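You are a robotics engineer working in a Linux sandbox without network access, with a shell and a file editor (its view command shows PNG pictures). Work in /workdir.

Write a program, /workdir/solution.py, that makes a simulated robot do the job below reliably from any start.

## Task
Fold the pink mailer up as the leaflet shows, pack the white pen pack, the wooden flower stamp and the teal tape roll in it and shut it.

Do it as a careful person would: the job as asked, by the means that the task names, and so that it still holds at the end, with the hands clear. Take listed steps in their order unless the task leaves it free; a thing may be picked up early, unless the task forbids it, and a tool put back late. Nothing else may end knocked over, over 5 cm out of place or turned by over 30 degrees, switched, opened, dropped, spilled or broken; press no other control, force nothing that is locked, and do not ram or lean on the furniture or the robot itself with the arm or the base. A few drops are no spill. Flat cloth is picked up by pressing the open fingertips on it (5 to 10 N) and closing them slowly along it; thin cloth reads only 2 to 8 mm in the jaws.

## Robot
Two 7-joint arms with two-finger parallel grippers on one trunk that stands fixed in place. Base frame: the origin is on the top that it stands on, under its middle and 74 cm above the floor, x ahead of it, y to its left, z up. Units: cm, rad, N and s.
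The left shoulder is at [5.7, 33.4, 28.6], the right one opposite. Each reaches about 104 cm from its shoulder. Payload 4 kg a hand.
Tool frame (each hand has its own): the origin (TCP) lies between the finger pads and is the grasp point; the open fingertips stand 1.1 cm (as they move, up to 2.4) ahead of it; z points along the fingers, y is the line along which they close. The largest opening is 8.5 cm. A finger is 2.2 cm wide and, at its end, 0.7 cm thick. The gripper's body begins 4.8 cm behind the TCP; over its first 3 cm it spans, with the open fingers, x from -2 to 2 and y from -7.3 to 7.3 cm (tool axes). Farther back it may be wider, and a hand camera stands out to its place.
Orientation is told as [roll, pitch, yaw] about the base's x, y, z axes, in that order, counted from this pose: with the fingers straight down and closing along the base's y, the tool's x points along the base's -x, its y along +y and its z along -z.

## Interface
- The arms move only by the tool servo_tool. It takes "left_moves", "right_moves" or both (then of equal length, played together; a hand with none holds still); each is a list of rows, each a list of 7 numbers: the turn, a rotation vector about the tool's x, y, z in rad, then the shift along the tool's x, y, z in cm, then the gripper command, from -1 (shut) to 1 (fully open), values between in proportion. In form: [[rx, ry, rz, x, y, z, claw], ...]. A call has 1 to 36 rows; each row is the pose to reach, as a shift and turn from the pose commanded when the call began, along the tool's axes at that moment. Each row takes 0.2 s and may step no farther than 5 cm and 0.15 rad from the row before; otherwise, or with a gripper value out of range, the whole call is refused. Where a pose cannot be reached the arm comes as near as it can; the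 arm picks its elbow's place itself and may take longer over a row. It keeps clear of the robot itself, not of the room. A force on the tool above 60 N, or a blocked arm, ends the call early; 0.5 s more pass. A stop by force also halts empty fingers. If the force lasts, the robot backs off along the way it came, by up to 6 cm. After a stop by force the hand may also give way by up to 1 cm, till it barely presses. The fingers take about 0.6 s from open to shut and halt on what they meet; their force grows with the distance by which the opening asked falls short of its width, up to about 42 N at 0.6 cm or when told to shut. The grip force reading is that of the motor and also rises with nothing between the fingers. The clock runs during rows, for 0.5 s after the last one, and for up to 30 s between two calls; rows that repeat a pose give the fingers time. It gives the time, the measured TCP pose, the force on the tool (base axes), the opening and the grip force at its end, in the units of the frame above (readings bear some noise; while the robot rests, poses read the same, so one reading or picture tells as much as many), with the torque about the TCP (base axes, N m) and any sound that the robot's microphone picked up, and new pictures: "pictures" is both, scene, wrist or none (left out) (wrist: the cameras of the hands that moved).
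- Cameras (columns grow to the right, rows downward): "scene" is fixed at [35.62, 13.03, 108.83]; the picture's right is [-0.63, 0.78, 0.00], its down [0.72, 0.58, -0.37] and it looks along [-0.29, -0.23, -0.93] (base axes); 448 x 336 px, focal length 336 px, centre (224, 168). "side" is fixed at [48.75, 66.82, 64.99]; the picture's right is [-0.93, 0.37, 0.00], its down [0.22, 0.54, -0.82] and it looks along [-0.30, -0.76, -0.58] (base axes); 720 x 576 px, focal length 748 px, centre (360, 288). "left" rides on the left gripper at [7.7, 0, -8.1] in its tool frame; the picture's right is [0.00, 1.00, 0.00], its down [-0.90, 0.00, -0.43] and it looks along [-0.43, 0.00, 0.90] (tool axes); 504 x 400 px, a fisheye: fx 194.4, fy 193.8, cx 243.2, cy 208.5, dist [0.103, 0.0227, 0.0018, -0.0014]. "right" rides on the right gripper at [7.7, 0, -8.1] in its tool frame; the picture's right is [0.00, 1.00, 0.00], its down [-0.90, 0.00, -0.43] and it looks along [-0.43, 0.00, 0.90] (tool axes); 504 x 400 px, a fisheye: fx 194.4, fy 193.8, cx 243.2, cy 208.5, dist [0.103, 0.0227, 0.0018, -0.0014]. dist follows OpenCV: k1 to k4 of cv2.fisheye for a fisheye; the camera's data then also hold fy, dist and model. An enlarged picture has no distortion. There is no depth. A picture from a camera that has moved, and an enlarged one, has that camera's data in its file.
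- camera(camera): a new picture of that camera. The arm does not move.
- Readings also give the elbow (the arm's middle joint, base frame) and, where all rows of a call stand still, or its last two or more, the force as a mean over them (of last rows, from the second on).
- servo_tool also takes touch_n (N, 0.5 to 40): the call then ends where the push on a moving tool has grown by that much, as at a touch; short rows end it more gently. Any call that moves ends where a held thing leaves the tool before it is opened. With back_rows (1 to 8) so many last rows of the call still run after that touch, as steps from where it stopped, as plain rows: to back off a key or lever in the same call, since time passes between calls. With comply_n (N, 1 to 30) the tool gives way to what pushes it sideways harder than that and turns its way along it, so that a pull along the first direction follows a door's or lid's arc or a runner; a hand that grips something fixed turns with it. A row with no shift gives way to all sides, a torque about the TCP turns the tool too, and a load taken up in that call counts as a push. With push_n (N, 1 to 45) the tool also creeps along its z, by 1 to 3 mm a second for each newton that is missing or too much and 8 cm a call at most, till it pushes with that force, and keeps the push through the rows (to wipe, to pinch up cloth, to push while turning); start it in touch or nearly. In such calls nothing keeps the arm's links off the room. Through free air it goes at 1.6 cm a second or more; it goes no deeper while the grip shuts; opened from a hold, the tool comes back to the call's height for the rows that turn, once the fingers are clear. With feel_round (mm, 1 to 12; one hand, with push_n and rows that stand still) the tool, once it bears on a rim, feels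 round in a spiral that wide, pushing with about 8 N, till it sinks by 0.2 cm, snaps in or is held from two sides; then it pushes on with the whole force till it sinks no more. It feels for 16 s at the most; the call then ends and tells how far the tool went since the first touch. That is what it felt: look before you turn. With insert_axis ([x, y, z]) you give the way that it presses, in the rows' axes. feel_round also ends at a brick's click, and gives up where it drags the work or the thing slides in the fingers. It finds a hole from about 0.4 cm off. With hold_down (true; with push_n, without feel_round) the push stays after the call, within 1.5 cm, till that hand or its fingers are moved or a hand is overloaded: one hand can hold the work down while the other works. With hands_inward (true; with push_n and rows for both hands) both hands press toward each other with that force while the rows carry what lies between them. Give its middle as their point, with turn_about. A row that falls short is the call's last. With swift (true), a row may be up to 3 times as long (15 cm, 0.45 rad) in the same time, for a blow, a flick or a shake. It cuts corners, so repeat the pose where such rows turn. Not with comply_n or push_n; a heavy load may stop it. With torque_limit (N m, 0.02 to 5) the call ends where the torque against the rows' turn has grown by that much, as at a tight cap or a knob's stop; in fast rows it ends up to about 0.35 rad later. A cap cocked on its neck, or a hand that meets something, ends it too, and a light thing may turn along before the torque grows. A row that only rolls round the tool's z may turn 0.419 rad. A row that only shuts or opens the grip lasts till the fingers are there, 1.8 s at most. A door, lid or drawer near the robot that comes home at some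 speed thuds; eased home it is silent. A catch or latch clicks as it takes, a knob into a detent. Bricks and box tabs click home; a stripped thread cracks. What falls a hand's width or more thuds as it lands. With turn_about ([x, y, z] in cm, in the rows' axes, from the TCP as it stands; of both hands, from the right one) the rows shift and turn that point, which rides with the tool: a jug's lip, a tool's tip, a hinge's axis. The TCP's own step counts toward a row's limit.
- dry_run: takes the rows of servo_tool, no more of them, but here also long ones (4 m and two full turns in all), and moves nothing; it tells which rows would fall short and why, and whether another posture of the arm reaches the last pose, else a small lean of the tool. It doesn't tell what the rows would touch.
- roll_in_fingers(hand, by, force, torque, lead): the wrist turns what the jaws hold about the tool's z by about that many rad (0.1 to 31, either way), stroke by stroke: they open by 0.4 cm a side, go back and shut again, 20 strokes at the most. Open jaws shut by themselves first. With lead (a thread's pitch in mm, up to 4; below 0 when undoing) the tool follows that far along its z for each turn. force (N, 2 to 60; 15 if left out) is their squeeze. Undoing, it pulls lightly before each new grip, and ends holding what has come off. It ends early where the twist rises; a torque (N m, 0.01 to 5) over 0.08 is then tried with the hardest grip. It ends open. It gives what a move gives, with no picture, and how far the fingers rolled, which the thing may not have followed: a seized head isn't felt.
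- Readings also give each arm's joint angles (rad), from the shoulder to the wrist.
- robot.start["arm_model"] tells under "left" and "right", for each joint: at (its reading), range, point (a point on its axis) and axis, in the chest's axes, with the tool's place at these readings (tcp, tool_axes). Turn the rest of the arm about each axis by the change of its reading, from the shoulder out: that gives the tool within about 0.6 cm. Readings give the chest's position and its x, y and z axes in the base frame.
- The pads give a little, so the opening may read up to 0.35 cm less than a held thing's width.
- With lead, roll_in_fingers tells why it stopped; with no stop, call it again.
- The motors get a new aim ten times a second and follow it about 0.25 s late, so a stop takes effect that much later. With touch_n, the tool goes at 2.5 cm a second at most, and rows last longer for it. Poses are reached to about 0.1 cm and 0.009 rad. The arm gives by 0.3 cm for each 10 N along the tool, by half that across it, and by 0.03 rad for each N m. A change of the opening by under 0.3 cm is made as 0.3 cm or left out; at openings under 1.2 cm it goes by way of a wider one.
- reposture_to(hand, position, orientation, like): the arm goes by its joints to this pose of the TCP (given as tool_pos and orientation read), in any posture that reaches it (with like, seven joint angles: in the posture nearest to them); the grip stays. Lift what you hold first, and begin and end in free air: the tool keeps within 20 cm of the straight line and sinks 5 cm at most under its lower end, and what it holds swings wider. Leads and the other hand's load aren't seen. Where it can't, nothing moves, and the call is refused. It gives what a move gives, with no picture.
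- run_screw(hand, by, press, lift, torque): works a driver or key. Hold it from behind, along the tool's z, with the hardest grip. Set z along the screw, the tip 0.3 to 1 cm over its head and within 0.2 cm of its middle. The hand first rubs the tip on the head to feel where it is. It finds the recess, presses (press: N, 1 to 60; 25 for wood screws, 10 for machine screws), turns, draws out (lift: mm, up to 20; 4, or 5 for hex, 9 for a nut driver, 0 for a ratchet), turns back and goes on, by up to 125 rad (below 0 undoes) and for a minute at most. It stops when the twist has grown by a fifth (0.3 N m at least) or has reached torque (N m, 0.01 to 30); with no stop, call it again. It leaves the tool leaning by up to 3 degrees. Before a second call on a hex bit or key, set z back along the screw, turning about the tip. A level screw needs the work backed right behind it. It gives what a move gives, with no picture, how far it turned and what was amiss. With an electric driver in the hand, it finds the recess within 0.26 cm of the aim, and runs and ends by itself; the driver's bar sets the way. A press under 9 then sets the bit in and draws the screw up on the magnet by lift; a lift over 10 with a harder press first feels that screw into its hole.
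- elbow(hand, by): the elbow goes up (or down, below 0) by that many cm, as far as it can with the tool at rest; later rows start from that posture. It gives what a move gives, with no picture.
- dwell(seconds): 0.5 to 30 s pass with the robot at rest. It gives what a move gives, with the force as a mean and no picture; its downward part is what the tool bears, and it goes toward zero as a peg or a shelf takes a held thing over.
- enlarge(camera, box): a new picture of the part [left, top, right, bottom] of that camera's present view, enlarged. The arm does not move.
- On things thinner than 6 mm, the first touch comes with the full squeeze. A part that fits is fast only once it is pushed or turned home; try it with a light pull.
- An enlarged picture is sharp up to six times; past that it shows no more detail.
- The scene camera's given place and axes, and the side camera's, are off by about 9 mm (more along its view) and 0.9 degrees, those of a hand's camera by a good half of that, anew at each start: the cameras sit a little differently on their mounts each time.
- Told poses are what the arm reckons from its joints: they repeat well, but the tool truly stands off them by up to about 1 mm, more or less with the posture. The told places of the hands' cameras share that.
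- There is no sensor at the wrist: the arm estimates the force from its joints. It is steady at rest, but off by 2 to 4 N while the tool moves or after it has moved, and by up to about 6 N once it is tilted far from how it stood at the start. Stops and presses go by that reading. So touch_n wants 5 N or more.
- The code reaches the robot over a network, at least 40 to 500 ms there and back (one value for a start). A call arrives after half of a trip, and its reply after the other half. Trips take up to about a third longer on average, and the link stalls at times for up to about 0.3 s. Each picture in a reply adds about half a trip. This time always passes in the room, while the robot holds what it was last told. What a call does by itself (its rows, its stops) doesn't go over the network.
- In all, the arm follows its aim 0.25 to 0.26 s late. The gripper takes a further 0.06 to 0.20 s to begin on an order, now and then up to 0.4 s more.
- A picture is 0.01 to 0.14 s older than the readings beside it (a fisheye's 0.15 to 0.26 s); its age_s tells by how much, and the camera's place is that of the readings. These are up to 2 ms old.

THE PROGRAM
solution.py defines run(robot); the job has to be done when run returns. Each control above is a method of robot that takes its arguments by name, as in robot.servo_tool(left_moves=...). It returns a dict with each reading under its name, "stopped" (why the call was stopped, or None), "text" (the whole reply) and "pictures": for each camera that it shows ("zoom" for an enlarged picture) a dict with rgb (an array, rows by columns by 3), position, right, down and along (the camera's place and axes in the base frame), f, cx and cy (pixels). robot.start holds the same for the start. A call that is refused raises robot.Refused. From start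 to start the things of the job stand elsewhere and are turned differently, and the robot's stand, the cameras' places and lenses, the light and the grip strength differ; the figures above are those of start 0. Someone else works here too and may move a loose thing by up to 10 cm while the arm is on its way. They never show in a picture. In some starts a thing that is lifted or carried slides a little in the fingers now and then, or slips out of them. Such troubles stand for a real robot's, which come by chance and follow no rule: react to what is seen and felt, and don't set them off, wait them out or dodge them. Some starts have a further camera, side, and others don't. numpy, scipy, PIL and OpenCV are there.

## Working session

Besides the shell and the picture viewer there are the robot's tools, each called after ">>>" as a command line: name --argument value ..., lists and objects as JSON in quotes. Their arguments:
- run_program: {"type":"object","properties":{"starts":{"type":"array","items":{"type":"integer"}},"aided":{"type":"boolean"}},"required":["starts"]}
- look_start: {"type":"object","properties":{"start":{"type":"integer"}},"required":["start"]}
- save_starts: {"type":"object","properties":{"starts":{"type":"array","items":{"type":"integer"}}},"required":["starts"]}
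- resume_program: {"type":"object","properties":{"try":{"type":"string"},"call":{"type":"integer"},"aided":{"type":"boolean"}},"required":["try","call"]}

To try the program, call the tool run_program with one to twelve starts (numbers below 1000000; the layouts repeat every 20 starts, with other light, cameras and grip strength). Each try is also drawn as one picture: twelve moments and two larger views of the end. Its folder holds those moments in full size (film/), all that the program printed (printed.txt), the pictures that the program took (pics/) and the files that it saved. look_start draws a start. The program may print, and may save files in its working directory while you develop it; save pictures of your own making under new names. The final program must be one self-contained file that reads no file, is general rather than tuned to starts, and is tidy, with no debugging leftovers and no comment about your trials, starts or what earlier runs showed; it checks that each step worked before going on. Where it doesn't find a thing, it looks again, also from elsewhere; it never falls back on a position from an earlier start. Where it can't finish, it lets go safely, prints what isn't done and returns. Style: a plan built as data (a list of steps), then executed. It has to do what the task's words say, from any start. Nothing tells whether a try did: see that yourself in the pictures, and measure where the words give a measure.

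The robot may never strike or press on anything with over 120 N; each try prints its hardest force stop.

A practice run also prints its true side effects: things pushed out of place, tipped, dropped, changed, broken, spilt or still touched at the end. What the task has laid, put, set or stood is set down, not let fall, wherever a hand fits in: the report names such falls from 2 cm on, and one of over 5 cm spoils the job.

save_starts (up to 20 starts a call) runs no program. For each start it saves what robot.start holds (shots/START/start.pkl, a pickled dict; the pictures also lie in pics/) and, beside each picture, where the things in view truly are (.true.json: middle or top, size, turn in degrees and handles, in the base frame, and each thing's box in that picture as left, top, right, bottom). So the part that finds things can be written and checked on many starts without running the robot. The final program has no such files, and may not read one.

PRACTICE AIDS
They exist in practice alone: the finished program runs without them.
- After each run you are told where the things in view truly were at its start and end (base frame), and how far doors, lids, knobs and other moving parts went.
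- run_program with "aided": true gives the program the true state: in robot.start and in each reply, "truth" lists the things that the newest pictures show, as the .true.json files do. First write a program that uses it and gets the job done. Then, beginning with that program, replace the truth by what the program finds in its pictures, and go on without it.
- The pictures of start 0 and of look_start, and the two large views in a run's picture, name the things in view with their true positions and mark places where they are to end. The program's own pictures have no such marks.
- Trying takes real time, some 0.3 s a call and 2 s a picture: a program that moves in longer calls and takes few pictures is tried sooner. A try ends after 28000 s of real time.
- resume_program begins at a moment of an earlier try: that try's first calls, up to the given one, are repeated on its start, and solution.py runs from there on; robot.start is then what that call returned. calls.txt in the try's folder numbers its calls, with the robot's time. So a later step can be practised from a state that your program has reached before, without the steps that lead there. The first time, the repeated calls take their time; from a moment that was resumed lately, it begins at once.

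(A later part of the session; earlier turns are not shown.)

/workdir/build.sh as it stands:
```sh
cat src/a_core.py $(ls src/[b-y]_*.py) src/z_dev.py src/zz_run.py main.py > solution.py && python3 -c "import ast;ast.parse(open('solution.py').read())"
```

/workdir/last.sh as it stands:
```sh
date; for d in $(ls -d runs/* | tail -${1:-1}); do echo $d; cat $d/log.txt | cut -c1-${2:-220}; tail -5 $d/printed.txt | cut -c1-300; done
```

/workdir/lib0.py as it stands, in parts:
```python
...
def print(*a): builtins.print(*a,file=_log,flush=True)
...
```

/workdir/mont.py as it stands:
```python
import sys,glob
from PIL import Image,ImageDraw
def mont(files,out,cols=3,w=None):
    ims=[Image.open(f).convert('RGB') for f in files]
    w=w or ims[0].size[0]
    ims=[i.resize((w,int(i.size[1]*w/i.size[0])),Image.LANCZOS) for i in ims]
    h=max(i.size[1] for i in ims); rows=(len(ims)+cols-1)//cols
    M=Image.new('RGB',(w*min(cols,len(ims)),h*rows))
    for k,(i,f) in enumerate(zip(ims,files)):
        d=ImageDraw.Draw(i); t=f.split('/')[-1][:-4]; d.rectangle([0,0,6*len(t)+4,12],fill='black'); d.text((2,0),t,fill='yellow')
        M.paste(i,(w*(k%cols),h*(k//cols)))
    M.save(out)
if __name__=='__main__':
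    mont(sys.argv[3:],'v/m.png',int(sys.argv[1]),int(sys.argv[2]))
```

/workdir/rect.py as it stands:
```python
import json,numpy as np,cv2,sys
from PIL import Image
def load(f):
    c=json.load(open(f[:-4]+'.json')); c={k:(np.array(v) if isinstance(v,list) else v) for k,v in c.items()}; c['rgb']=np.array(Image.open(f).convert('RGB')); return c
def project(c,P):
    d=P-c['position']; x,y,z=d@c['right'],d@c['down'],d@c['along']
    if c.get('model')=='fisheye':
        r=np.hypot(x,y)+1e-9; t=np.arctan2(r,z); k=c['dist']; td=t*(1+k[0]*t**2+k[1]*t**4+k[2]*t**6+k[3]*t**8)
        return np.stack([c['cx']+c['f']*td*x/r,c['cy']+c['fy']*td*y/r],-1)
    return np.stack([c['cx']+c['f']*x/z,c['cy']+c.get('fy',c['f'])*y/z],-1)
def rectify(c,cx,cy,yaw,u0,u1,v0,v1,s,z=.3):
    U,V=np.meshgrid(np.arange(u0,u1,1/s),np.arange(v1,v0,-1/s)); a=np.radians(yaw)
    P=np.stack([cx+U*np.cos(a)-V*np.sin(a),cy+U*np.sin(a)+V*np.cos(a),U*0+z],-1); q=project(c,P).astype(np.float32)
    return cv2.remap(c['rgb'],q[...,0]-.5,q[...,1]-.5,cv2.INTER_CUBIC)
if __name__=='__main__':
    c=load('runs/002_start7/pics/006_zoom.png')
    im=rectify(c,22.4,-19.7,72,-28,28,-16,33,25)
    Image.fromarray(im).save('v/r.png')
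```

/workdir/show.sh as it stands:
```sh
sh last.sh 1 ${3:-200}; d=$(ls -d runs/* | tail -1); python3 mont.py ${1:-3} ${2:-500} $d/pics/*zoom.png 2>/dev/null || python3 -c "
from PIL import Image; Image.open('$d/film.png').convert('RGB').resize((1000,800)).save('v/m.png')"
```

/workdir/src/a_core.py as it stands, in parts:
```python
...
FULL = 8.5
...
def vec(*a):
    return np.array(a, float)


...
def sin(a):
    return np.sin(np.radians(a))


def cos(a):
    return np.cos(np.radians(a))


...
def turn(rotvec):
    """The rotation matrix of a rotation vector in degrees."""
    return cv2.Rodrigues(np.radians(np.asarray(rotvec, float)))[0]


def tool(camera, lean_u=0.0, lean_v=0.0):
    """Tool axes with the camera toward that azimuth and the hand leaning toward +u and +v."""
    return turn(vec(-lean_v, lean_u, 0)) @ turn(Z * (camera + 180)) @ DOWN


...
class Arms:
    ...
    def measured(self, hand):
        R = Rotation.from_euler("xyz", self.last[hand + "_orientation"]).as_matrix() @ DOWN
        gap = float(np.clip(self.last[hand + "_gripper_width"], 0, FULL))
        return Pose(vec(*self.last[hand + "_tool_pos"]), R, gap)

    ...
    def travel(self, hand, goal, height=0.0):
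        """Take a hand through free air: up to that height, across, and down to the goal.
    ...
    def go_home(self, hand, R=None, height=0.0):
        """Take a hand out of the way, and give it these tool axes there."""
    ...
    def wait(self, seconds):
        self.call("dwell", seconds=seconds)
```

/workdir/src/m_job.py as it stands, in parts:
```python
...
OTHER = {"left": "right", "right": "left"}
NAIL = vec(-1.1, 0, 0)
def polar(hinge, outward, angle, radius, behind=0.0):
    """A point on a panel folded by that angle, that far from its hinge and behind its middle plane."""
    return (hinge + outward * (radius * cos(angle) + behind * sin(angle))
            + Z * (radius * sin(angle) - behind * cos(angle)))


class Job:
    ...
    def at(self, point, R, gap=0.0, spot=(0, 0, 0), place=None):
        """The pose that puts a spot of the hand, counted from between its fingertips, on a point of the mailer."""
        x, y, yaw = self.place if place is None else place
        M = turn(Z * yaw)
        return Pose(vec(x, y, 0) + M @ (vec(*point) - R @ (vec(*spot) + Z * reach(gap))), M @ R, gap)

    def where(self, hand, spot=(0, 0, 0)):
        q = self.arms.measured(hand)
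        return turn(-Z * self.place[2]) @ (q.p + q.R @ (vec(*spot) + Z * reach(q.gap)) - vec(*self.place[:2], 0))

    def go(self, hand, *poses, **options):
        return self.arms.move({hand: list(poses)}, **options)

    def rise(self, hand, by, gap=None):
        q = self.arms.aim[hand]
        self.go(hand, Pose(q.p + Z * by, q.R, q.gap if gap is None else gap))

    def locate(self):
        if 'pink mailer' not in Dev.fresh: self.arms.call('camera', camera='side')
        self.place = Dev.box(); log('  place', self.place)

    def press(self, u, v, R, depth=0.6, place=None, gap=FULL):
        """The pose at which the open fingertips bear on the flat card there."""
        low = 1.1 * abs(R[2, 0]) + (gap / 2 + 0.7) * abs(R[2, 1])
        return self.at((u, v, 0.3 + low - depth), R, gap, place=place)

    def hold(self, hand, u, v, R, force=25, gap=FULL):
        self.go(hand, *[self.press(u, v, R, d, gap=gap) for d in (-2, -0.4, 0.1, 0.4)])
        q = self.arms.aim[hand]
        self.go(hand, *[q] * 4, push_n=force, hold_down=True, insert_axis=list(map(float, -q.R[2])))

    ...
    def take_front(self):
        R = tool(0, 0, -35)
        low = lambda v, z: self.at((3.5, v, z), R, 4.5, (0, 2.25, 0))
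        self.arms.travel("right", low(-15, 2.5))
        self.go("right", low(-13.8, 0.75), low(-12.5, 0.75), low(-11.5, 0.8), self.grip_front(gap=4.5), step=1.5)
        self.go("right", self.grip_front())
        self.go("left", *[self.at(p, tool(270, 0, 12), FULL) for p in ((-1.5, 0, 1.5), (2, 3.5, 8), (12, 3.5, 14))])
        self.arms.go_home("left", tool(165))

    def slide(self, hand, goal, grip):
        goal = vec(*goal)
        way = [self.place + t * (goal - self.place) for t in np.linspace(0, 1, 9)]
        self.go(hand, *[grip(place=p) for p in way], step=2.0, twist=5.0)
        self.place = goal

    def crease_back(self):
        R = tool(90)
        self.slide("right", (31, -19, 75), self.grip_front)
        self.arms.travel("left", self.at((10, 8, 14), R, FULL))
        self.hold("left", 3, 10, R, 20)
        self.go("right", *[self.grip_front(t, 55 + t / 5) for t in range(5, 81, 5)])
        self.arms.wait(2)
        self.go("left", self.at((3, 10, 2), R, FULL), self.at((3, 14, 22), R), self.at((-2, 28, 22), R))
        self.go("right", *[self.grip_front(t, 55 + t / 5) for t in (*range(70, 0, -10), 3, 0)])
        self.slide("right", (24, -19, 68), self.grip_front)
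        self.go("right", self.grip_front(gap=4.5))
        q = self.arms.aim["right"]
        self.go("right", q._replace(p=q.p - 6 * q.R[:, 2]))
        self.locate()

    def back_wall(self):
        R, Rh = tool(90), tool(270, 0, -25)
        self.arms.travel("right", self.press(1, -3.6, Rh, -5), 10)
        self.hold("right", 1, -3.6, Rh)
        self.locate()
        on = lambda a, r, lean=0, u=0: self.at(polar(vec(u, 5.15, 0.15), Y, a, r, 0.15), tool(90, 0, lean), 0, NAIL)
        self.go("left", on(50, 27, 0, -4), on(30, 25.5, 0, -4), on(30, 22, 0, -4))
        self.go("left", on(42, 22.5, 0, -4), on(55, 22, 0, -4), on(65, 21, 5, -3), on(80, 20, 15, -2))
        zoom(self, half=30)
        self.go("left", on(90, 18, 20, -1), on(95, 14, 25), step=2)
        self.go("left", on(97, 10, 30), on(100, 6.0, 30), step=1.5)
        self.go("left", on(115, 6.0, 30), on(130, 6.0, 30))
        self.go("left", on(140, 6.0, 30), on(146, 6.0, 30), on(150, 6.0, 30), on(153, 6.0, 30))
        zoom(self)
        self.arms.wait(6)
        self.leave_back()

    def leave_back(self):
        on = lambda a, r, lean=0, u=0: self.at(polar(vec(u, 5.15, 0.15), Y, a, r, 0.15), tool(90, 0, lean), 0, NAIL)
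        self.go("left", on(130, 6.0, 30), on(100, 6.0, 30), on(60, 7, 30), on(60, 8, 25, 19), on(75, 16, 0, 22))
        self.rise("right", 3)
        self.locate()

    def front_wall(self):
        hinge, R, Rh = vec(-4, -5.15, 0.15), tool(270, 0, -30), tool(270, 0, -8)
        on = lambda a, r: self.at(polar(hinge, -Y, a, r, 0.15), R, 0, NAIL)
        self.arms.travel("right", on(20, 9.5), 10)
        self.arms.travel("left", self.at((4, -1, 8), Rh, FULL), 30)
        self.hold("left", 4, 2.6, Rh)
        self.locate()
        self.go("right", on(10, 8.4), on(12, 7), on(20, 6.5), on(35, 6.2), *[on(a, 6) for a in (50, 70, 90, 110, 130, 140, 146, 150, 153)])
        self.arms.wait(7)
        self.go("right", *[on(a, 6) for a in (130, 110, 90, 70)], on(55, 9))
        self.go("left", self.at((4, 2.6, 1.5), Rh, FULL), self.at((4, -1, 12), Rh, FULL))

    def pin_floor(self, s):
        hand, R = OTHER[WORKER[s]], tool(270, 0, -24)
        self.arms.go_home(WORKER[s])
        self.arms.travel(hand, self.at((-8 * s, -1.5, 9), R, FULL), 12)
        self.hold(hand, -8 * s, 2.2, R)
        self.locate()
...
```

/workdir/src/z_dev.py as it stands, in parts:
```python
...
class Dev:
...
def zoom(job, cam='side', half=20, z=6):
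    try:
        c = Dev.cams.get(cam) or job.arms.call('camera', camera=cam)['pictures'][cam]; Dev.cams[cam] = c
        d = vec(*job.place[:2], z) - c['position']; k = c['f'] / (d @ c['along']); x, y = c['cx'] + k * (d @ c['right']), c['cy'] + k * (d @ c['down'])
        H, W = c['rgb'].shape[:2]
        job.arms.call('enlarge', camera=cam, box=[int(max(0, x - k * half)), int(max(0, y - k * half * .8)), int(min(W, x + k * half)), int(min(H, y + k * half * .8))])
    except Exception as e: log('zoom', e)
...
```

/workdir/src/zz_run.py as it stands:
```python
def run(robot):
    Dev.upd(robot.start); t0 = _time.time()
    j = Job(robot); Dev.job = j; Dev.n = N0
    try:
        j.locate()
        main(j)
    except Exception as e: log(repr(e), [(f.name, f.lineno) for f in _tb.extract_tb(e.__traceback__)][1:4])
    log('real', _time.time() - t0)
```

```bash
cd /workdir && python3 - <<'E'
s=open('src/m_job.py').read()
a=s.index('    def back_wall(self):')
s=s[:a]+'''    def back_wall(self):
        Rh = tool(270, 0, -46)
        self.arms.travel("right", self.press(1, -3.4, Rh, -5), 8)
        self.hold("right", 1, -3.4, Rh)
        self.locate()
        on = lambda a, r, lean=0, u=0: self.at(polar(vec(u, 5.15, 0.15), Y, a, r, 0.15), tool(90, 0, lean), 0, NAIL)
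        self.go("left", on(50, 27, 0, -4), on(30, 25.5, 0, -4), on(30, 22, 0, -4),
                on(42, 22.5, 0, -4), on(55, 22, 0, -4), on(65, 21, 5, -3), on(80, 20, 15, -2))
        self.go("left", on(88, 18, 20, -1), on(92, 14, 25), on(95, 10, 30), on(100, 6.0, 30), step=2)
        self.go("left", *[on(a, 6.0, 30) for a in (115, 130, 140, 146, 150, 153, 155)])
        zoom(self)
        self.arms.wait(6)
        self.go("left", on(130, 6.0, 30), on(100, 6.0, 30), on(65, 7, 30), on(65, 8, 25, 19), on(75, 16, 0, 22))
        self.release("right")
        self.go("right", self.at((-2, -14, 8), Rh, FULL))
        self.locate()

    def release(self, hand, by=2.5):
        self.rise(hand, by)
        self.arms.aim[hand] = self.arms.measured(hand)._replace(gap=self.arms.aim[hand].gap)

    def pinch(self, s, gap=0.0, lift=0.0, pitch=0.0, wall=89.5, place=None, r=3.8):
        """The pose of the hand that holds the upright front wall while the end s is folded."""
        pivot, M = vec(-9.33 * s, 0, 0), turn(-Y * s * pitch)
        point = polar(vec(-6.2 * s, -5.15, 0.15), -Y, wall, r) + lift * Z
        return self.at(pivot + M @ (point - pivot), M @ tool(90 - 90 * s, 0, wall - 90), gap, place=place)

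    def front_wall(self):
        self.arms.go_home("left", tool(350))
        self.arms.travel("right", self.pinch(1, 3.2, wall=32, r=9, lift=-0.5), 10)
        self.go("right", self.pinch(1, 3.2, wall=32, r=4.3))
        self.go("right", self.pinch(1, 0, wall=32, r=4.3))
        self.go("right", *[self.pinch(1, wall=a, r=4.3) for a in (40, 50, 60, 70, 80, 90, 100, 105)])
        self.go("right", self.pinch(1, r=4.3))
        self.slide("right", BENCH[1], lambda place: self.pinch(1, place=place, r=4.3))

    def take_wall(self, s):
        hand = OTHER[WORKER[s]]
        self.arms.travel(hand, self.pinch(s, 5, 6), 14)
        self.locate()
        self.go(hand, self.pinch(s, 5, 5), self.pinch(s, 5))
        self.go(hand, self.pinch(s))

    def ear(self, s, side, top=143):
        """side: -1 for the front wall's ear, 1 for the back wall's."""
        hand, R = WORKER[s], tool(270, 48 * s, 0)

        def on(a, w, z=1.7):
            along, ahead = vec(s * cos(a), -side * sin(a), 0), vec(-s * sin(a), -side * cos(a), 0)
            return self.at(vec(9 * s, 5.15 * side, z) + w * along - ahead * (0.15 + 1.1 * abs(cos(a))), R, 0, (0, 0.75 * s, 0))

        self.arms.travel(hand, self.at((17 * s, 0, 3), R), 0 if abs(self.where(hand)[2]) < 5 else 14)
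        arc = [(-15, 4.1), (5, 3.9), (25, 3.7), (45, 3.4), (70, 3.2), (90, 3.2), (105, 3.6), (120, 4.1), (132, 4.4), (top, 4.5)]
        self.go(hand, on(-22, 7), on(-33, 4.3), *[on(*p) for p in arc])
        self.arms.wait(4)
        self.go(hand, *[on(*p) for p in arc[:3:-1]], self.at((14 * s, 2 * side, 2), R))

    def side_wall(self, s):
        hand, holder, out = WORKER[s], OTHER[WORKER[s]], X * s
        hinge = vec(9.33 * s, 0, 0.15)

        def under(outer, bend, lean, r=5.3, behind=0.15, gap=0.0):
            corner = polar(polar(hinge, out, outer, 7.3), out, outer + bend / 2, 0.68)
            return self.at(polar(corner, out, outer + bend, r, behind), tool(270, lean * s), gap, (0, s * (gap / 2 + 0.7), 0))

        def astride(lean, gap, back=0.0, z=3.0):
            return self.at((s * (9.45 + back), 0, z), tool(270, lean * s), gap, (0, -s * gap / 2, 0))

        self.go(hand, self.at((20 * s, 0, 4), tool(270, 42 * s)), under(12, 0, 40, 10))
        self.go(holder, self.pinch(s, pitch=5), self.pinch(s, pitch=11))
        self.go(hand, under(14, 0, 40))
        self.go(holder, self.pinch(s, pitch=5), self.pinch(s, lift=-0.1))
        self.go(hand, under(25, 15, 42), under(45, 28, 45), *[under(60, 42, 48, gap=g) for g in (0, 2, 4, 6, 7.3, 7.3)])
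        self.go(hand, astride(48, 7.3, 4, 6), astride(48, 7.3, 1.5, 4.7), astride(48, 7.3))
        for lean, gap, z in ((38, 6.3, 3), (28, 5.1, 3), (18, 3.8, 3), (9, 2.9, 2.6)):
            self.go(hand, astride(lean, gap, 0, z))
        self.go(hand, astride(2, 2.6, 0, 2.2), astride(0, 2.6, 0, 1.2))
        self.go(hand, astride(0, 1.9, 0, 1.2))
        self.go(hand, astride(0, 1.1, 0, 1.2)._replace(gap=0))
        self.go(hand, self.arms.aim[hand]._replace(gap=3))
        self.rise(hand, 8)
        R = tool(270, -3 * s, 0)
        self.go(hand, *[self.at((8.35 * s, 0, z), R) for z in (9.5, 9.5, 9.5, 8.2, 7.8, 7.5, 7.2, 7.0, 6.8, 6.6)])
        self.go(hand, self.at((8.35 * s, 0, 10), R), self.at((20 * s, -6, 14), R))

    def swap(self):
        self.slide("right", BENCH[-1], lambda place: self.pinch(1, place=place))
        self.go("right", self.pinch(1, 4))
        self.rise("right", 7)
        self.arms.go_home("right", tool(10))
        self.take_wall(-1)


WORKER = {1: "left", -1: "right"}
BENCH = {1: (28, -20, 80), -1: (28, -8, 100)}
'''
s=s.replace("place=None, r=3.8)","place=None, r=4.3)")
s=s.replace('''        self.go("left", *[self.at(p, tool(270, 0, 12), FULL) for p in ((-1.5, 0, 1.5), (2, 3.5, 8), (12, 3.5, 14))])''','''        self.release("left")
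        self.go("left", *[self.at(p, tool(270, 0, 12), FULL) for p in ((2, 3.5, 8), (12, 3.5, 14))])''')
s=s.replace('''        self.go("left", self.at((3, 10, 2), R, FULL), self.at((3, 14, 22), R)''','''        self.release("left")
        self.go("left", self.at((3, 14, 22), R)''')
s=s.replace('''    def swap(self):
''','''    def swap(self):
        self.arms.go_home("left")
''')
open('src/m_job.py','w').write(s)
E
cat > main.py <<'E'
N0 = 33
def main(j):
    j.back_wall(); j.front_wall()
    j.ear(1, -1); j.ear(1, 1); j.side_wall(1); zoom(j, 'scene')
    j.swap()
    j.ear(-1, -1); j.ear(-1, 1); j.side_wall(-1); zoom(j, 'scene'); zoom(j)
E
sh build.sh
```

```text
(no output)
```

>>> resume_program --try "021_start7" --call 33 --aided true

```text
start 7: the program ran to its end; ended at 162 s after 22 calls; force stops 0; side effects: mailer front is still touched; picture: runs/031_start7/film.png
truly, at the start (base frame, cm): pink mailer middle [22.4, -19.7, 0.2], turned 72.0 degrees; white pen pack middle [9.0, 14.7, 1.8], turned 95.0 degrees; pink mailer inside top [22.0, -19.5, 0.3], turned 72.0 degrees; wooden flower stamp middle [21.9, 14.0, 1.8], turned -175.0 degrees; teal tape roll middle [29.3, 18.2, 1.7], turned 95.0 degrees; pink mailer right inner wall middle [28.6, 0.2, 0.2], turned to 0.0 degrees (shut 90.0, open 0.0); pink mailer right wall top middle [27.5, -3.5, 0.2], turned to 0.0 degrees (shut 90.0, open 0.0); pink mailer front wall middle [30.7, -22.3, 0.2], turned to -0.0 degrees (shut 90.0, open 0.0); pink mailer right front ear middle [34.0, -11.5, 0.2], turned to -0.0 degrees (shut 90.0, open 0.0); pink mailer right outer wall middle [26.3, -7.3, 0.2], turned to -0.0 degrees (shut 90.0, open 0.0); pink mailer left front ear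 middle [27.2, -33.0, 0.2], turned to -0.0 degrees (shut 90.0, open 0.0); order board middle [17.0, 15.5, 0.5], turned 95.0 degrees; pink mailer right back ear middle [17.5, -6.3, 0.2], turned to 0.0 degrees (shut 90.0, open 0.0); pink mailer left outer wall middle [18.4, -32.1, 0.2], turned to -0.0 degrees (shut 90.0, open 0.0); pink mailer left wall top middle [17.2, -35.9, 0.2], turned to 0.0 degrees (shut 90.0, open 0.0)
truly, at the end (base frame, cm): pink mailer middle [23.0, -18.6, 0.2], turned 69.0 degrees; white pen pack middle [9.0, 14.7, 1.8], turned 95.0 degrees; pink mailer inside top [22.6, -18.4, 0.4], turned 69.0 degrees; wooden flower stamp middle [21.9, 14.0, 1.8], turned -175.0 degrees; teal tape roll middle [29.3, 18.2, 1.7], turned 95.0 degrees; pink mailer left front ear middle [23.9, -31.0, 3.7], turned to 0.0 degrees (shut 90.0, open 0.0); pink mailer front wall middle [28.0, -20.5, 3.8], turned to 86.9 degrees (shut 90.0, open 0.0); pink mailer left outer wall middle [18.3, -30.7, 0.2], turned to 0.3 degrees (shut 90.0, open 0.0); pink mailer back wall middle [17.6, -16.5, 3.8], turned to 80.6 degrees (shut 90.0, open 0.0); pink mailer left back ear middle [13.1, -26.7, 3.5], turned to -14.8 degrees (shut 90.0, open 0.0); pink mailer left wall top middle [16.9, -34.4, 0.2], turned to -0.0 degrees (shut 90.0, open 0.0); pink mailer left lid wing middle [12.3, -26.2, 12.2], turned to 0.0 degrees (shut 90.0, open 0.0); pink mailer lid middle [16.3, -16.0, 12.3], turned to -0.2 degrees (shut 90.0, open 0.0); pink mailer left inner wall middle [15.5, -38.0, 0.2], turned to -0.0 degrees (shut 90.0, open 0.0); pink mailer right front ear middle [32.1, -10.0, 3.8], turned to 0.0 degrees (shut 90.0, open 0.0); pink mailer tuck flap middle [14.9, -15.5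, 20.4], turned to -0.2 degrees (shut 90.0, open 0.0)
truly, parts that move: pink mailer right inner wall turns from 90 (shut) to 0 (open) degrees: 0 at the start, 0 to 0 on the way, -0 at the end; pink mailer right wall top turns from 90 (shut) to 0 (open) degrees: 0 at the start, 0 to 0 on the way, -0 at the end; pink mailer front wall turns from 90 (shut) to 0 (open) degrees: -0 at the start, -5.9 to 86.9 on the way, 86.9 at the end; pink mailer right front ear turns from 90 (shut) to 0 (open) degrees: -0 at the start, -0 to -0 on the way, 0 at the end; pink mailer right outer wall turns from 90 (shut) to 0 (open) degrees: -0 at the start, -0 to 1.1 on the way, -0 at the end; pink mailer left front ear turns from 90 (shut) to 0 (open) degrees: -0 at the start, -0 to -0 on the way, 0 at the end; pink mailer right back ear turns from 90 (shut) to 0 (open) degrees: 0 at the start, -32 to 0.3 on the way, -14.8 at the end; pink mailer left outer wall turns from 90 (shut) to 0 (open) degrees: -0 at the start, -0 to 0.4 on the way, 0.3 at the end
```

```bash
cd /workdir && sh show.sh 2 500
```

```text
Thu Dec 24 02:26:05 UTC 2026
runs/031_start7
  place [ 22.9 -18.5  68.9]
#35 104s rep right 0.01 
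#37 108s R(1.0,-3.4,1.0|8.5) F(0,6,14) d(0.0,-0.1,0|0) bw=34 fw=27
#38 110s R(1.0,-3.4,1.0|8.5) F(-0,5,25) d(0.0,-0.1,0|0) 
  place [ 23.  -18.5  68.9]
#39 113s L(-2.0,9.8,19.6|0.0) F(-0,3,1) d(0.0,0.0,0|0) bw=76 l=6 tf=2
#40 117s L(0.0,5.3,5.4|0.0) F(1,4,3) d(0.0,0.0,0|0) bw=99 l=18 tf-
#41 119s L(-0.1,1.2,2.9|0.0) F(4,16,14) d(0.0,0.0,0|0) bw=147 lbe=-25 l=-20 rbe=-25
#44 127s L(-0.1,1.1,2.8|0.0) F(2,13,12) R(1.0,-3.4,1.0|8.5) F(-0,4,25) d(0.0,-0.1,0|0) bw=148 lbe=-32 l=-23 rbe=-32
#45 131s L(22.0,10.6,15.5|0.0) F(-1,0,-0) d(0.0,-0.1,0|0) bw=87 lbe=-15 rbe=-15 l-
#46 132s R(1.0,-3.3,2.7|8.5) F(2,4,2) d(0.0,-0.1,0|0) 
#47 134s R(-2.0,-14.0,8.0|8.5) F(3,6,1) d(0.0,-0.1,0|0) lbe-
  place [ 23.1 -18.5  68.9]
#48 136s L(31.6,2.7,19.6|0.0) F(-1,1,-0) d(0.0,0.0,0|0) lbe=-15 rbe-
#49 146s rep left 0.07 
#51 154s rep right 0.01 
#53 157s R(-6.2,-8.8,2.5|3.2) F(2,5,0) d(0.0,0.0,0|0) 
#54 159s R(-6.2,-8.8,2.4|0.3) F(1,4,2) d(-0.1,-0.1,0|0) bw=84 fw=32
#55 162s R(-6.2,-5.3,4.4|0.3) F(-1,1,3) d(-0.1,0.1,0|0) bw=81 fw=87 >> right hand out of reach, approached as far as the arm can: row 12 (row 12: joint 4 at its end (1 is at the shoulder); short by 0.
Failed('out of reach') [('main', 505), ('front_wall', 335), ('go', 221)]
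real 156.50227880477905
```

```bash
cd /workdir && cat > main.py <<'E'
N0 = 0
def main(j):
    b = Dev.T['pink mailer back wall']['now']
    R = tool(270, 50, 22)
    on = lambda a, u=7.5, r=5.0: j.at(polar(vec(u, 5.15, 0.15), Y, a, r, 0.15), R, 0, (1.1, 0, 0))
    j.arms.travel('left', on(b - 22, 24), 14)
    j.go('left', on(b - 22))
    for a in ((72, 76, 80, 84, 88, 92, 96, 100, 70) if b < 75 else (86, 91, 70, 100, 70, 110, 70)):
        j.go('left', on(a))
        if a in (92, 91): zoom(j, 'scene')
    j.go('left', on(70, 24))
E
sh build.sh
```

```text
(no output)
```

>>> resume_program --try "030_start7" --call 128 --aided true

```text
start 7: the program ran to its end; ended at 296 s after 3 calls; force stops 0; side effects: mailer front is still touched; picture: runs/032_start7/film.png
truly, at the start (base frame, cm): pink mailer middle [22.4, -19.7, 0.2], turned 72.0 degrees; white pen pack middle [9.0, 14.7, 1.8], turned 95.0 degrees; pink mailer inside top [22.0, -19.5, 0.3], turned 72.0 degrees; wooden flower stamp middle [21.9, 14.0, 1.8], turned -175.0 degrees; teal tape roll middle [29.3, 18.2, 1.7], turned 95.0 degrees; pink mailer right inner wall middle [28.6, 0.2, 0.2], turned to 0.0 degrees (shut 90.0, open 0.0); pink mailer right wall top middle [27.5, -3.5, 0.2], turned to 0.0 degrees (shut 90.0, open 0.0); pink mailer front wall middle [30.7, -22.3, 0.2], turned to -0.0 degrees (shut 90.0, open 0.0); pink mailer right front ear middle [34.0, -11.5, 0.2], turned to -0.0 degrees (shut 90.0, open 0.0); pink mailer right outer wall middle [26.3, -7.3, 0.2], turned to -0.0 degrees (shut 90.0, open 0.0); pink mailer left front ear middle [27.2, -33.0, 0.2], turned to -0.0 degrees (shut 90.0, open 0.0); order board middle [17.0, 15.5, 0.5],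 turned 95.0 degrees; pink mailer right back ear middle [17.5, -6.3, 0.2], turned to 0.0 degrees (shut 90.0, open 0.0); pink mailer left outer wall middle [18.4, -32.1, 0.2], turned to -0.0 degrees (shut 90.0, open 0.0); pink mailer left wall top middle [17.2, -35.9, 0.2], turned to 0.0 degrees (shut 90.0, open 0.0)
truly, at the end (base frame, cm): pink mailer middle [27.9, -20.3, 0.3], turned 80.0 degrees; white pen pack middle [9.0, 14.7, 1.8], turned 95.0 degrees; pink mailer inside top [27.5, -20.2, 0.4], turned 80.0 degrees; wooden flower stamp middle [21.9, 14.0, 1.8], turned -175.0 degrees; teal tape roll middle [29.3, 18.2, 1.7], turned 95.0 degrees; pink mailer left front ear middle [31.8, -32.3, 3.7], turned to -16.5 degrees (shut 90.0, open 0.0); pink mailer front wall middle [33.1, -21.2, 3.9], turned to 88.0 degrees (shut 90.0, open 0.0); pink mailer left outer wall middle [25.6, -33.1, 0.3], turned to 0.5 degrees (shut 90.0, open 0.0); pink mailer back wall middle [21.5, -19.1, 3.7], turned to 68.7 degrees (shut 90.0, open 0.0); pink mailer left wall top middle [24.9, -37.0, 0.3], turned to 0.6 degrees (shut 90.0, open 0.0); pink mailer left back ear middle [19.1, -30.0, 3.3], turned to -15.7 degrees (shut 90.0, open 0.0); pink mailer right front ear middle [32.5, -11.9, 3.9], turned to 89.4 degrees (shut 90.0, open 0.0); pink mailer right inner wall middle [29.4, -11.8, 4.1], turned to 92.9 degrees (shut 90.0, open 0.0); pink mailer right wall top middle [29.5, -11.4, 7.6], turned to 86.5 degrees (shut 90.0, open 0.0); pink mailer right outer wall middle [29.6, -11.1, 4.0], turned to 89.6 degrees (shut 90.0, open 0.0); pink mailer left inner wall middle [24.2, -40.8, 0.4], turned to 0.5 degrees (shut 90.0, open 0.0)
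truly, parts that move: pink mailer right inner wall turns from 90 (shut) to 0 (open) degrees: 0 at the start, 0 to 106.6 on the way, 92.9 at the end; pink mailer right wall top turns from 90 (shut) to 0 (open) degrees: 0 at the start, 0 to 86.6 on the way, 86.5 at the end; pink mailer front wall turns from 90 (shut) to 0 (open) degrees: -0 at the start, -0 to 88.1 on the way, 88 at the end; pink mailer right front ear turns from 90 (shut) to 0 (open) degrees: -0 at the start, -0 to 89.5 on the way, 89.4 at the end; pink mailer right outer wall turns from 90 (shut) to 0 (open) degrees: -0 at the start, -0 to 89.8 on the way, 89.6 at the end; pink mailer left front ear turns from 90 (shut) to 0 (open) degrees: -0 at the start, -16.6 to -0 on the way, -16.5 at the end; pink mailer right back ear turns from 90 (shut) to 0 (open) degrees: 0 at the start, 0 to 89.4 on the way, 89.3 at the end; pink mailer left outer wall turns from 90 (shut) to 0 (open) degrees: -0 at the start, -0 to 0.6 on the way, 0.5 at the end
```

>>> resume_program --try "031_start7" --call 55 --aided true

```text
start 7: the program ran to its end; ended at 173 s after 3 calls; force stops 0; side effects: mailer front is still touched; picture: runs/033_start7/film.png
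truly, at the start (base frame, cm): pink mailer middle [22.4, -19.7, 0.2], turned 72.0 degrees; white pen pack middle [9.0, 14.7, 1.8], turned 95.0 degrees; pink mailer inside top [22.0, -19.5, 0.3], turned 72.0 degrees; wooden flower stamp middle [21.9, 14.0, 1.8], turned -175.0 degrees; teal tape roll middle [29.3, 18.2, 1.7], turned 95.0 degrees; pink mailer right inner wall middle [28.6, 0.2, 0.2], turned to 0.0 degrees (shut 90.0, open 0.0); pink mailer right wall top middle [27.5, -3.5, 0.2], turned to 0.0 degrees (shut 90.0, open 0.0); pink mailer front wall middle [30.7, -22.3, 0.2], turned to -0.0 degrees (shut 90.0, open 0.0); pink mailer right front ear middle [34.0, -11.5, 0.2], turned to -0.0 degrees (shut 90.0, open 0.0); pink mailer right outer wall middle [26.3, -7.3, 0.2], turned to -0.0 degrees (shut 90.0, open 0.0); pink mailer left front ear middle [27.2, -33.0, 0.2], turned to -0.0 degrees (shut 90.0, open 0.0); order board middle [17.0, 15.5, 0.5], turned 95.0 degrees; pink mailer right back ear middle [17.5, -6.3, 0.2], turned to 0.0 degrees (shut 90.0, open 0.0); pink mailer left outer wall middle [18.4, -32.1, 0.2], turned to -0.0 degrees (shut 90.0, open 0.0); pink mailer left wall top middle [17.2, -35.9, 0.2], turned to 0.0 degrees (shut 90.0, open 0.0)
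truly, at the end (base frame, cm): pink mailer middle [23.1, -18.6, 0.2], turned 69.0 degrees; white pen pack middle [9.0, 14.7, 1.8], turned 95.0 degrees; pink mailer inside top [22.7, -18.4, 0.4], turned 69.0 degrees; wooden flower stamp middle [21.9, 14.0, 1.8], turned -175.0 degrees; teal tape roll middle [29.3, 18.2, 1.7], turned 95.0 degrees; pink mailer left front ear middle [23.9, -31.0, 3.7], turned to 0.0 degrees (shut 90.0, open 0.0); pink mailer front wall middle [28.0, -20.5, 3.8], turned to 87.1 degrees (shut 90.0, open 0.0); pink mailer left outer wall middle [18.3, -30.7, 0.2], turned to 0.3 degrees (shut 90.0, open 0.0); pink mailer back wall middle [17.7, -16.5, 3.8], turned to 80.6 degrees (shut 90.0, open 0.0); pink mailer left back ear middle [13.1, -26.7, 3.5], turned to -14.8 degrees (shut 90.0, open 0.0); pink mailer left wall top middle [16.9, -34.4, 0.2], turned to -0.0 degrees (shut 90.0, open 0.0); pink mailer left lid wing middle [12.4, -26.2, 12.2], turned to 0.0 degrees (shut 90.0, open 0.0); pink mailer lid middle [16.3, -16.0, 12.3], turned to -0.2 degrees (shut 90.0, open 0.0); pink mailer left inner wall middle [15.5, -38.0, 0.2], turned to -0.0 degrees (shut 90.0, open 0.0); pink mailer right front ear middle [32.1, -10.0, 3.8], turned to 0.0 degrees (shut 90.0, open 0.0); pink mailer right lid wing middle [20.3, -5.9, 12.3], turned to 0.3 degrees (shut 90.0, open 0.0)
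truly, parts that move: pink mailer right inner wall turns from 90 (shut) to 0 (open) degrees: 0 at the start, 0 to 0 on the way, -0 at the end; pink mailer right wall top turns from 90 (shut) to 0 (open) degrees: 0 at the start, 0 to 0 on the way, -0 at the end; pink mailer front wall turns from 90 (shut) to 0 (open) degrees: -0 at the start, -0 to 87.1 on the way, 87.1 at the end; pink mailer right front ear turns from 90 (shut) to 0 (open) degrees: -0 at the start, -0 to -0 on the way, 0 at the end; pink mailer right outer wall turns from 90 (shut) to 0 (open) degrees: -0 at the start, -0 to -0 on the way, -0 at the end; pink mailer left front ear turns from 90 (shut) to 0 (open) degrees: -0 at the start, -0 to -0 on the way, 0 at the end; pink mailer right back ear turns from 90 (shut) to 0 (open) degrees: 0 at the start, -32 to 0.3 on the way, -14.8 at the end; pink mailer left outer wall turns from 90 (shut) to 0 (open) degrees: -0 at the start, -0 to 0.4 on the way, 0.3 at the end
```

```bash
cd /workdir && sh last.sh 2
```

```text
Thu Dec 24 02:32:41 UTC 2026
runs/032_start7
  place [ 27.9  -20.3   79.76]
#2 293s rep left 0.91 
#3 296s L(30.6,0.9,20.6|0.0) F(-1,3,-1) d(0.0,0.0,0|0) bw=69 fw=88 lbe=-16 lfe=-16 rfe=89 riw=93 row=90 rwt=86 >> left hand out of reach, approached as far as the arm can: row 2 (row 2: joint 4 at its end (1 is at the sh
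Failed('out of reach') [('main', 508), ('g', 473), ('travel', 176)]
real 33.76692867279053
runs/033_start7
  place [ 23.  -18.6  68.9]
#2 171s rep left 0.02 
#3 173s L(28.0,4.2,17.9|0.0) F(-3,2,-1) d(0.0,-0.1,0|0) bw=81 fw=87 lbe=-15 >> left hand out of reach, approached as far as the arm can: row 2 (row 2: joint 4 at its end (1 is at the shoulder); short by 2.0 cm
Failed('out of reach') [('main', 508), ('g', 473), ('travel', 176)]
real 34.04636192321777
```

```bash
cd /workdir && cat > main.py <<'E'
N0 = 0
def main(j):
    b = Dev.T['pink mailer back wall']['now']
    L = 46 if b < 75 else 30
    on = lambda a, r=5.0, lean=L, u=5: j.at(polar(vec(u, 5.15, 0.15), Y, a, r, 0.15), tool(90, 0, lean), 0, NAIL)
    j.arms.travel('left', on(50, 8, 0, 22), 14)
    j.go('left', on(40, 9, 25, 17), on(45, 7, L, 10), on(b - 15))
    for a in ((72, 76, 80, 84, 88, 92, 96, 100, 70) if b < 75 else (86, 91, 70, 100, 70, 110, 70)):
        j.go('left', on(a))
E
sh build.sh
```

```text
(no output)
```

>>> resume_program --try "030_start7" --call 128 --aided true

```text
start 7: the program ran to its end; ended at 299 s after 4 calls; force stops 0; side effects: mailer front is still touched; picture: runs/034_start7/film.png
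truly, at the start (base frame, cm): pink mailer middle [22.4, -19.7, 0.2], turned 72.0 degrees; white pen pack middle [9.0, 14.7, 1.8], turned 95.0 degrees; pink mailer inside top [22.0, -19.5, 0.3], turned 72.0 degrees; wooden flower stamp middle [21.9, 14.0, 1.8], turned -175.0 degrees; teal tape roll middle [29.3, 18.2, 1.7], turned 95.0 degrees; pink mailer right inner wall middle [28.6, 0.2, 0.2], turned to 0.0 degrees (shut 90.0, open 0.0); pink mailer right wall top middle [27.5, -3.5, 0.2], turned to 0.0 degrees (shut 90.0, open 0.0); pink mailer front wall middle [30.7, -22.3, 0.2], turned to -0.0 degrees (shut 90.0, open 0.0); pink mailer right front ear middle [34.0, -11.5, 0.2], turned to -0.0 degrees (shut 90.0, open 0.0); pink mailer right outer wall middle [26.3, -7.3, 0.2], turned to -0.0 degrees (shut 90.0, open 0.0); pink mailer left front ear middle [27.2, -33.0, 0.2], turned to -0.0 degrees (shut 90.0, open 0.0); order board middle [17.0, 15.5, 0.5], turned 95.0 degrees; pink mailer right back ear middle [17.5, -6.3, 0.2], turned to 0.0 degrees (shut 90.0, open 0.0); pink mailer left outer wall middle [18.4, -32.1, 0.2], turned to -0.0 degrees (shut 90.0, open 0.0); pink mailer left wall top middle [17.2, -35.9, 0.2], turned to 0.0 degrees (shut 90.0, open 0.0)
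truly, at the end (base frame, cm): pink mailer middle [27.9, -20.3, 0.3], turned 80.0 degrees; white pen pack middle [9.0, 14.7, 1.8], turned 95.0 degrees; pink mailer inside top [27.5, -20.2, 0.4], turned 80.0 degrees; wooden flower stamp middle [21.9, 14.0, 1.8], turned -175.0 degrees; teal tape roll middle [29.3, 18.2, 1.7], turned 95.0 degrees; pink mailer right lid wing middle [18.8, -7.6, 10.6], turned to 0.2 degrees (shut 90.0, open 0.0); pink mailer front wall middle [33.1, -21.2, 3.9], turned to 88.0 degrees (shut 90.0, open 0.0); pink mailer left outer wall middle [25.6, -33.1, 0.3], turned to 0.5 degrees (shut 90.0, open 0.0); pink mailer right back ear middle [25.3, -10.6, 4.4], turned to 89.3 degrees (shut 90.0, open 0.0); pink mailer back wall middle [21.5, -19.1, 3.7], turned to 68.7 degrees (shut 90.0, open 0.0); pink mailer left wall top middle [24.9, -37.0, 0.3], turned to 0.6 degrees (shut 90.0, open 0.0); pink mailer left back ear middle [19.0, -30.1, 3.3], turned to -15.7 degrees (shut 90.0, open 0.0); pink mailer right wall top middle [29.5, -11.4, 7.6], turned to 86.5 degrees (shut 90.0, open 0.0); pink mailer right outer wall middle [29.6, -11.1, 4.0], turned to 89.6 degrees (shut 90.0, open 0.0); pink mailer right inner wall middle [29.4, -11.8, 4.1], turned to 92.9 degrees (shut 90.0, open 0.0); pink mailer lid middle [16.8, -18.3, 10.6], turned to -23.7 degrees (shut 90.0, open 0.0)
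truly, parts that move: pink mailer right inner wall turns from 90 (shut) to 0 (open) degrees: 0 at the start, 0 to 92.9 on the way, 92.9 at the end; pink mailer right wall top turns from 90 (shut) to 0 (open) degrees: 0 at the start, 0 to 86.5 on the way, 86.5 at the end; pink mailer front wall turns from 90 (shut) to 0 (open) degrees: -0 at the start, -0 to 88 on the way, 88 at the end; pink mailer right front ear turns from 90 (shut) to 0 (open) degrees: -0 at the start, -0 to 89.4 on the way, 89.4 at the end; pink mailer right outer wall turns from 90 (shut) to 0 (open) degrees: -0 at the start, -0 to 89.6 on the way, 89.6 at the end; pink mailer left front ear turns from 90 (shut) to 0 (open) degrees: -0 at the start, -16.5 to -0 on the way, -16.5 at the end; pink mailer right back ear turns from 90 (shut) to 0 (open) degrees: 0 at the start, 0 to 89.3 on the way, 89.3 at the end; pink mailer left outer wall turns from 90 (shut) to 0 (open) degrees: -0 at the start, -0 to 0.6 on the way, 0.5 at the end
```

>>> resume_program --try "031_start7" --call 55 --aided true

```text
start 7: the program ran to its end; ended at 190 s after 11 calls; force stops 0; side effects: mailer front is still touched; picture: runs/035_start7/film.png
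truly, at the start (base frame, cm): pink mailer middle [22.4, -19.7, 0.2], turned 72.0 degrees; white pen pack middle [9.0, 14.7, 1.8], turned 95.0 degrees; pink mailer inside top [22.0, -19.5, 0.3], turned 72.0 degrees; wooden flower stamp middle [21.9, 14.0, 1.8], turned -175.0 degrees; teal tape roll middle [29.3, 18.2, 1.7], turned 95.0 degrees; pink mailer right inner wall middle [28.6, 0.2, 0.2], turned to 0.0 degrees (shut 90.0, open 0.0); pink mailer right wall top middle [27.5, -3.5, 0.2], turned to 0.0 degrees (shut 90.0, open 0.0); pink mailer front wall middle [30.7, -22.3, 0.2], turned to -0.0 degrees (shut 90.0, open 0.0); pink mailer right front ear middle [34.0, -11.5, 0.2], turned to -0.0 degrees (shut 90.0, open 0.0); pink mailer right outer wall middle [26.3, -7.3, 0.2], turned to -0.0 degrees (shut 90.0, open 0.0); pink mailer left front ear middle [27.2, -33.0, 0.2], turned to -0.0 degrees (shut 90.0, open 0.0); order board middle [17.0, 15.5, 0.5], turned 95.0 degrees; pink mailer right back ear middle [17.5, -6.3, 0.2], turned to 0.0 degrees (shut 90.0, open 0.0); pink mailer left outer wall middle [18.4, -32.1, 0.2], turned to -0.0 degrees (shut 90.0, open 0.0); pink mailer left wall top middle [17.2, -35.9, 0.2], turned to 0.0 degrees (shut 90.0, open 0.0)
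truly, at the end (base frame, cm): pink mailer middle [23.0, -18.6, 0.2], turned 69.0 degrees; white pen pack middle [9.0, 14.7, 1.8], turned 95.0 degrees; pink mailer inside top [22.7, -18.4, 0.3], turned 69.0 degrees; wooden flower stamp middle [21.9, 14.0, 1.8], turned -175.0 degrees; teal tape roll middle [29.3, 18.2, 1.7], turned 95.0 degrees; pink mailer left front ear middle [23.9, -31.0, 3.7], turned to 0.0 degrees (shut 90.0, open 0.0); pink mailer front wall middle [28.0, -20.5, 3.8], turned to 86.9 degrees (shut 90.0, open 0.0); pink mailer back wall middle [18.0, -16.6, 3.8], turned to 86.3 degrees (shut 90.0, open 0.0); pink mailer right back ear middle [21.5, -6.0, 3.6], turned to -14.7 degrees (shut 90.0, open 0.0); pink mailer lid middle [17.3, -16.4, 12.4], turned to -1.3 degrees (shut 90.0, open 0.0); pink mailer right lid wing middle [21.3, -6.2, 12.3], turned to 0.3 degrees (shut 90.0, open 0.0); pink mailer left outer wall middle [18.4, -30.7, 0.2], turned to 0.3 degrees (shut 90.0, open 0.0); pink mailer left back ear middle [13.4, -26.9, 3.6], turned to -14.7 degrees (shut 90.0, open 0.0); pink mailer right outer wall middle [27.7, -6.5, 0.2], turned to -0.0 degrees (shut 90.0, open 0.0); pink mailer left lid wing middle [13.4, -26.5, 12.3], turned to 0.0 degrees (shut 90.0, open 0.0); pink mailer left wall top middle [16.9, -34.4, 0.2], turned to -0.0 degrees (shut 90.0, open 0.0)
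truly, parts that move: pink mailer right inner wall turns from 90 (shut) to 0 (open) degrees: 0 at the start, 0 to 0 on the way, -0 at the end; pink mailer right wall top turns from 90 (shut) to 0 (open) degrees: 0 at the start, 0 to 0 on the way, 0 at the end; pink mailer front wall turns from 90 (shut) to 0 (open) degrees: -0 at the start, -0 to 87.2 on the way, 86.9 at the end; pink mailer right front ear turns from 90 (shut) to 0 (open) degrees: -0 at the start, -0 to -0 on the way, 0 at the end; pink mailer right outer wall turns from 90 (shut) to 0 (open) degrees: -0 at the start, -0 to -0 on the way, -0 at the end; pink mailer left front ear turns from 90 (shut) to 0 (open) degrees: -0 at the start, -0 to -0 on the way, 0 at the end; pink mailer right back ear turns from 90 (shut) to 0 (open) degrees: 0 at the start, -14.8 to 0 on the way, -14.7 at the end; pink mailer left outer wall turns from 90 (shut) to 0 (open) degrees: -0 at the start, -0 to 0.4 on the way, 0.3 at the end
```

```bash
cd /workdir && sh last.sh 2
```

```text
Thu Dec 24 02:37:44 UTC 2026
runs/034_start7
  place [ 27.9  -20.3   79.76]
#2 294s rep left 0.01 
#4 299s L(14.4,12.3,4.9|0.0) F(1,1,1) d(0.0,0.0,0|0) bw=69 fw=88 lbe=-16 lfe=-16 rbe=89 riw=93 row=90 rwt=86 >> left hand out of reach, approached as far as the arm can: row 6 (row 6: the arm would meet the robot's body;
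Failed('out of reach') [('main', 509), ('go', 221), ('_dev_move', 466)]
real 52.6388053894043
runs/035_start7
  place [ 23.  -18.6  68.9]
#2 174s rep left 0.03 
#4 180s L(5.1,8.2,4.0|0.0) F(-0,2,0) d(0.0,-0.1,0|0) bw=81 fw=87 lbe=-15 rbe=-15
#5 182s L(5.0,6.6,4.5|0.0) F(0,3,1) d(0.0,-0.1,0|0) bw=86
#6 183s L(5.0,6.2,4.5|0.0) F(-0,2,0) d(0.0,-0.1,0|0) bw=90
#7 185s L(5.0,8.0,4.2|0.0) F(-2,2,0) d(0.0,-0.1,0|0) bw=86
#8 186s L(5.0,5.5,4.5|0.0) F(-1,4,-0) d(0.0,-0.1,0|0) bw=98
#9 187s L(5.0,8.1,4.2|0.0) F(-2,1,1) d(0.0,-0.1,0|0) bw=87
#10 188s L(5.0,4.6,4.3|0.0) F(-1,4,-0) d(0.1,-0.2,-0|0) bw=108
#11 190s L(5.1,8.0,4.2|0.0) F(-1,2,0) d(0.0,0.0,0|0) bw=87
real 82.78647589683533
```

```bash
cd /workdir && python3 - <<'E'
from rect import *
c=load('start0/pics/000_side.png')
for px in ((521,280),(560,165),(615,5)):
    d=c['along']+(px[0]-c['cx'])/c['f']*c['right']+(px[1]-c['cy'])/c['f']*c['down']
    t=-c['position'][1]/d[1]; print((c['position']+t*d).round(1))
E
python3 mont.py 3 600 shots/2/pics/*side.png shots/2/pics/*scene.png shots/12/pics/*side.png shots/12/pics/*scene.png shots/15/pics/*scene.png shots/18/pics/*scene.png
```

```text
[-0.8  0.   9.2]
[-3.9  0.  25.2]
[-7.6  0.  43.4]
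```

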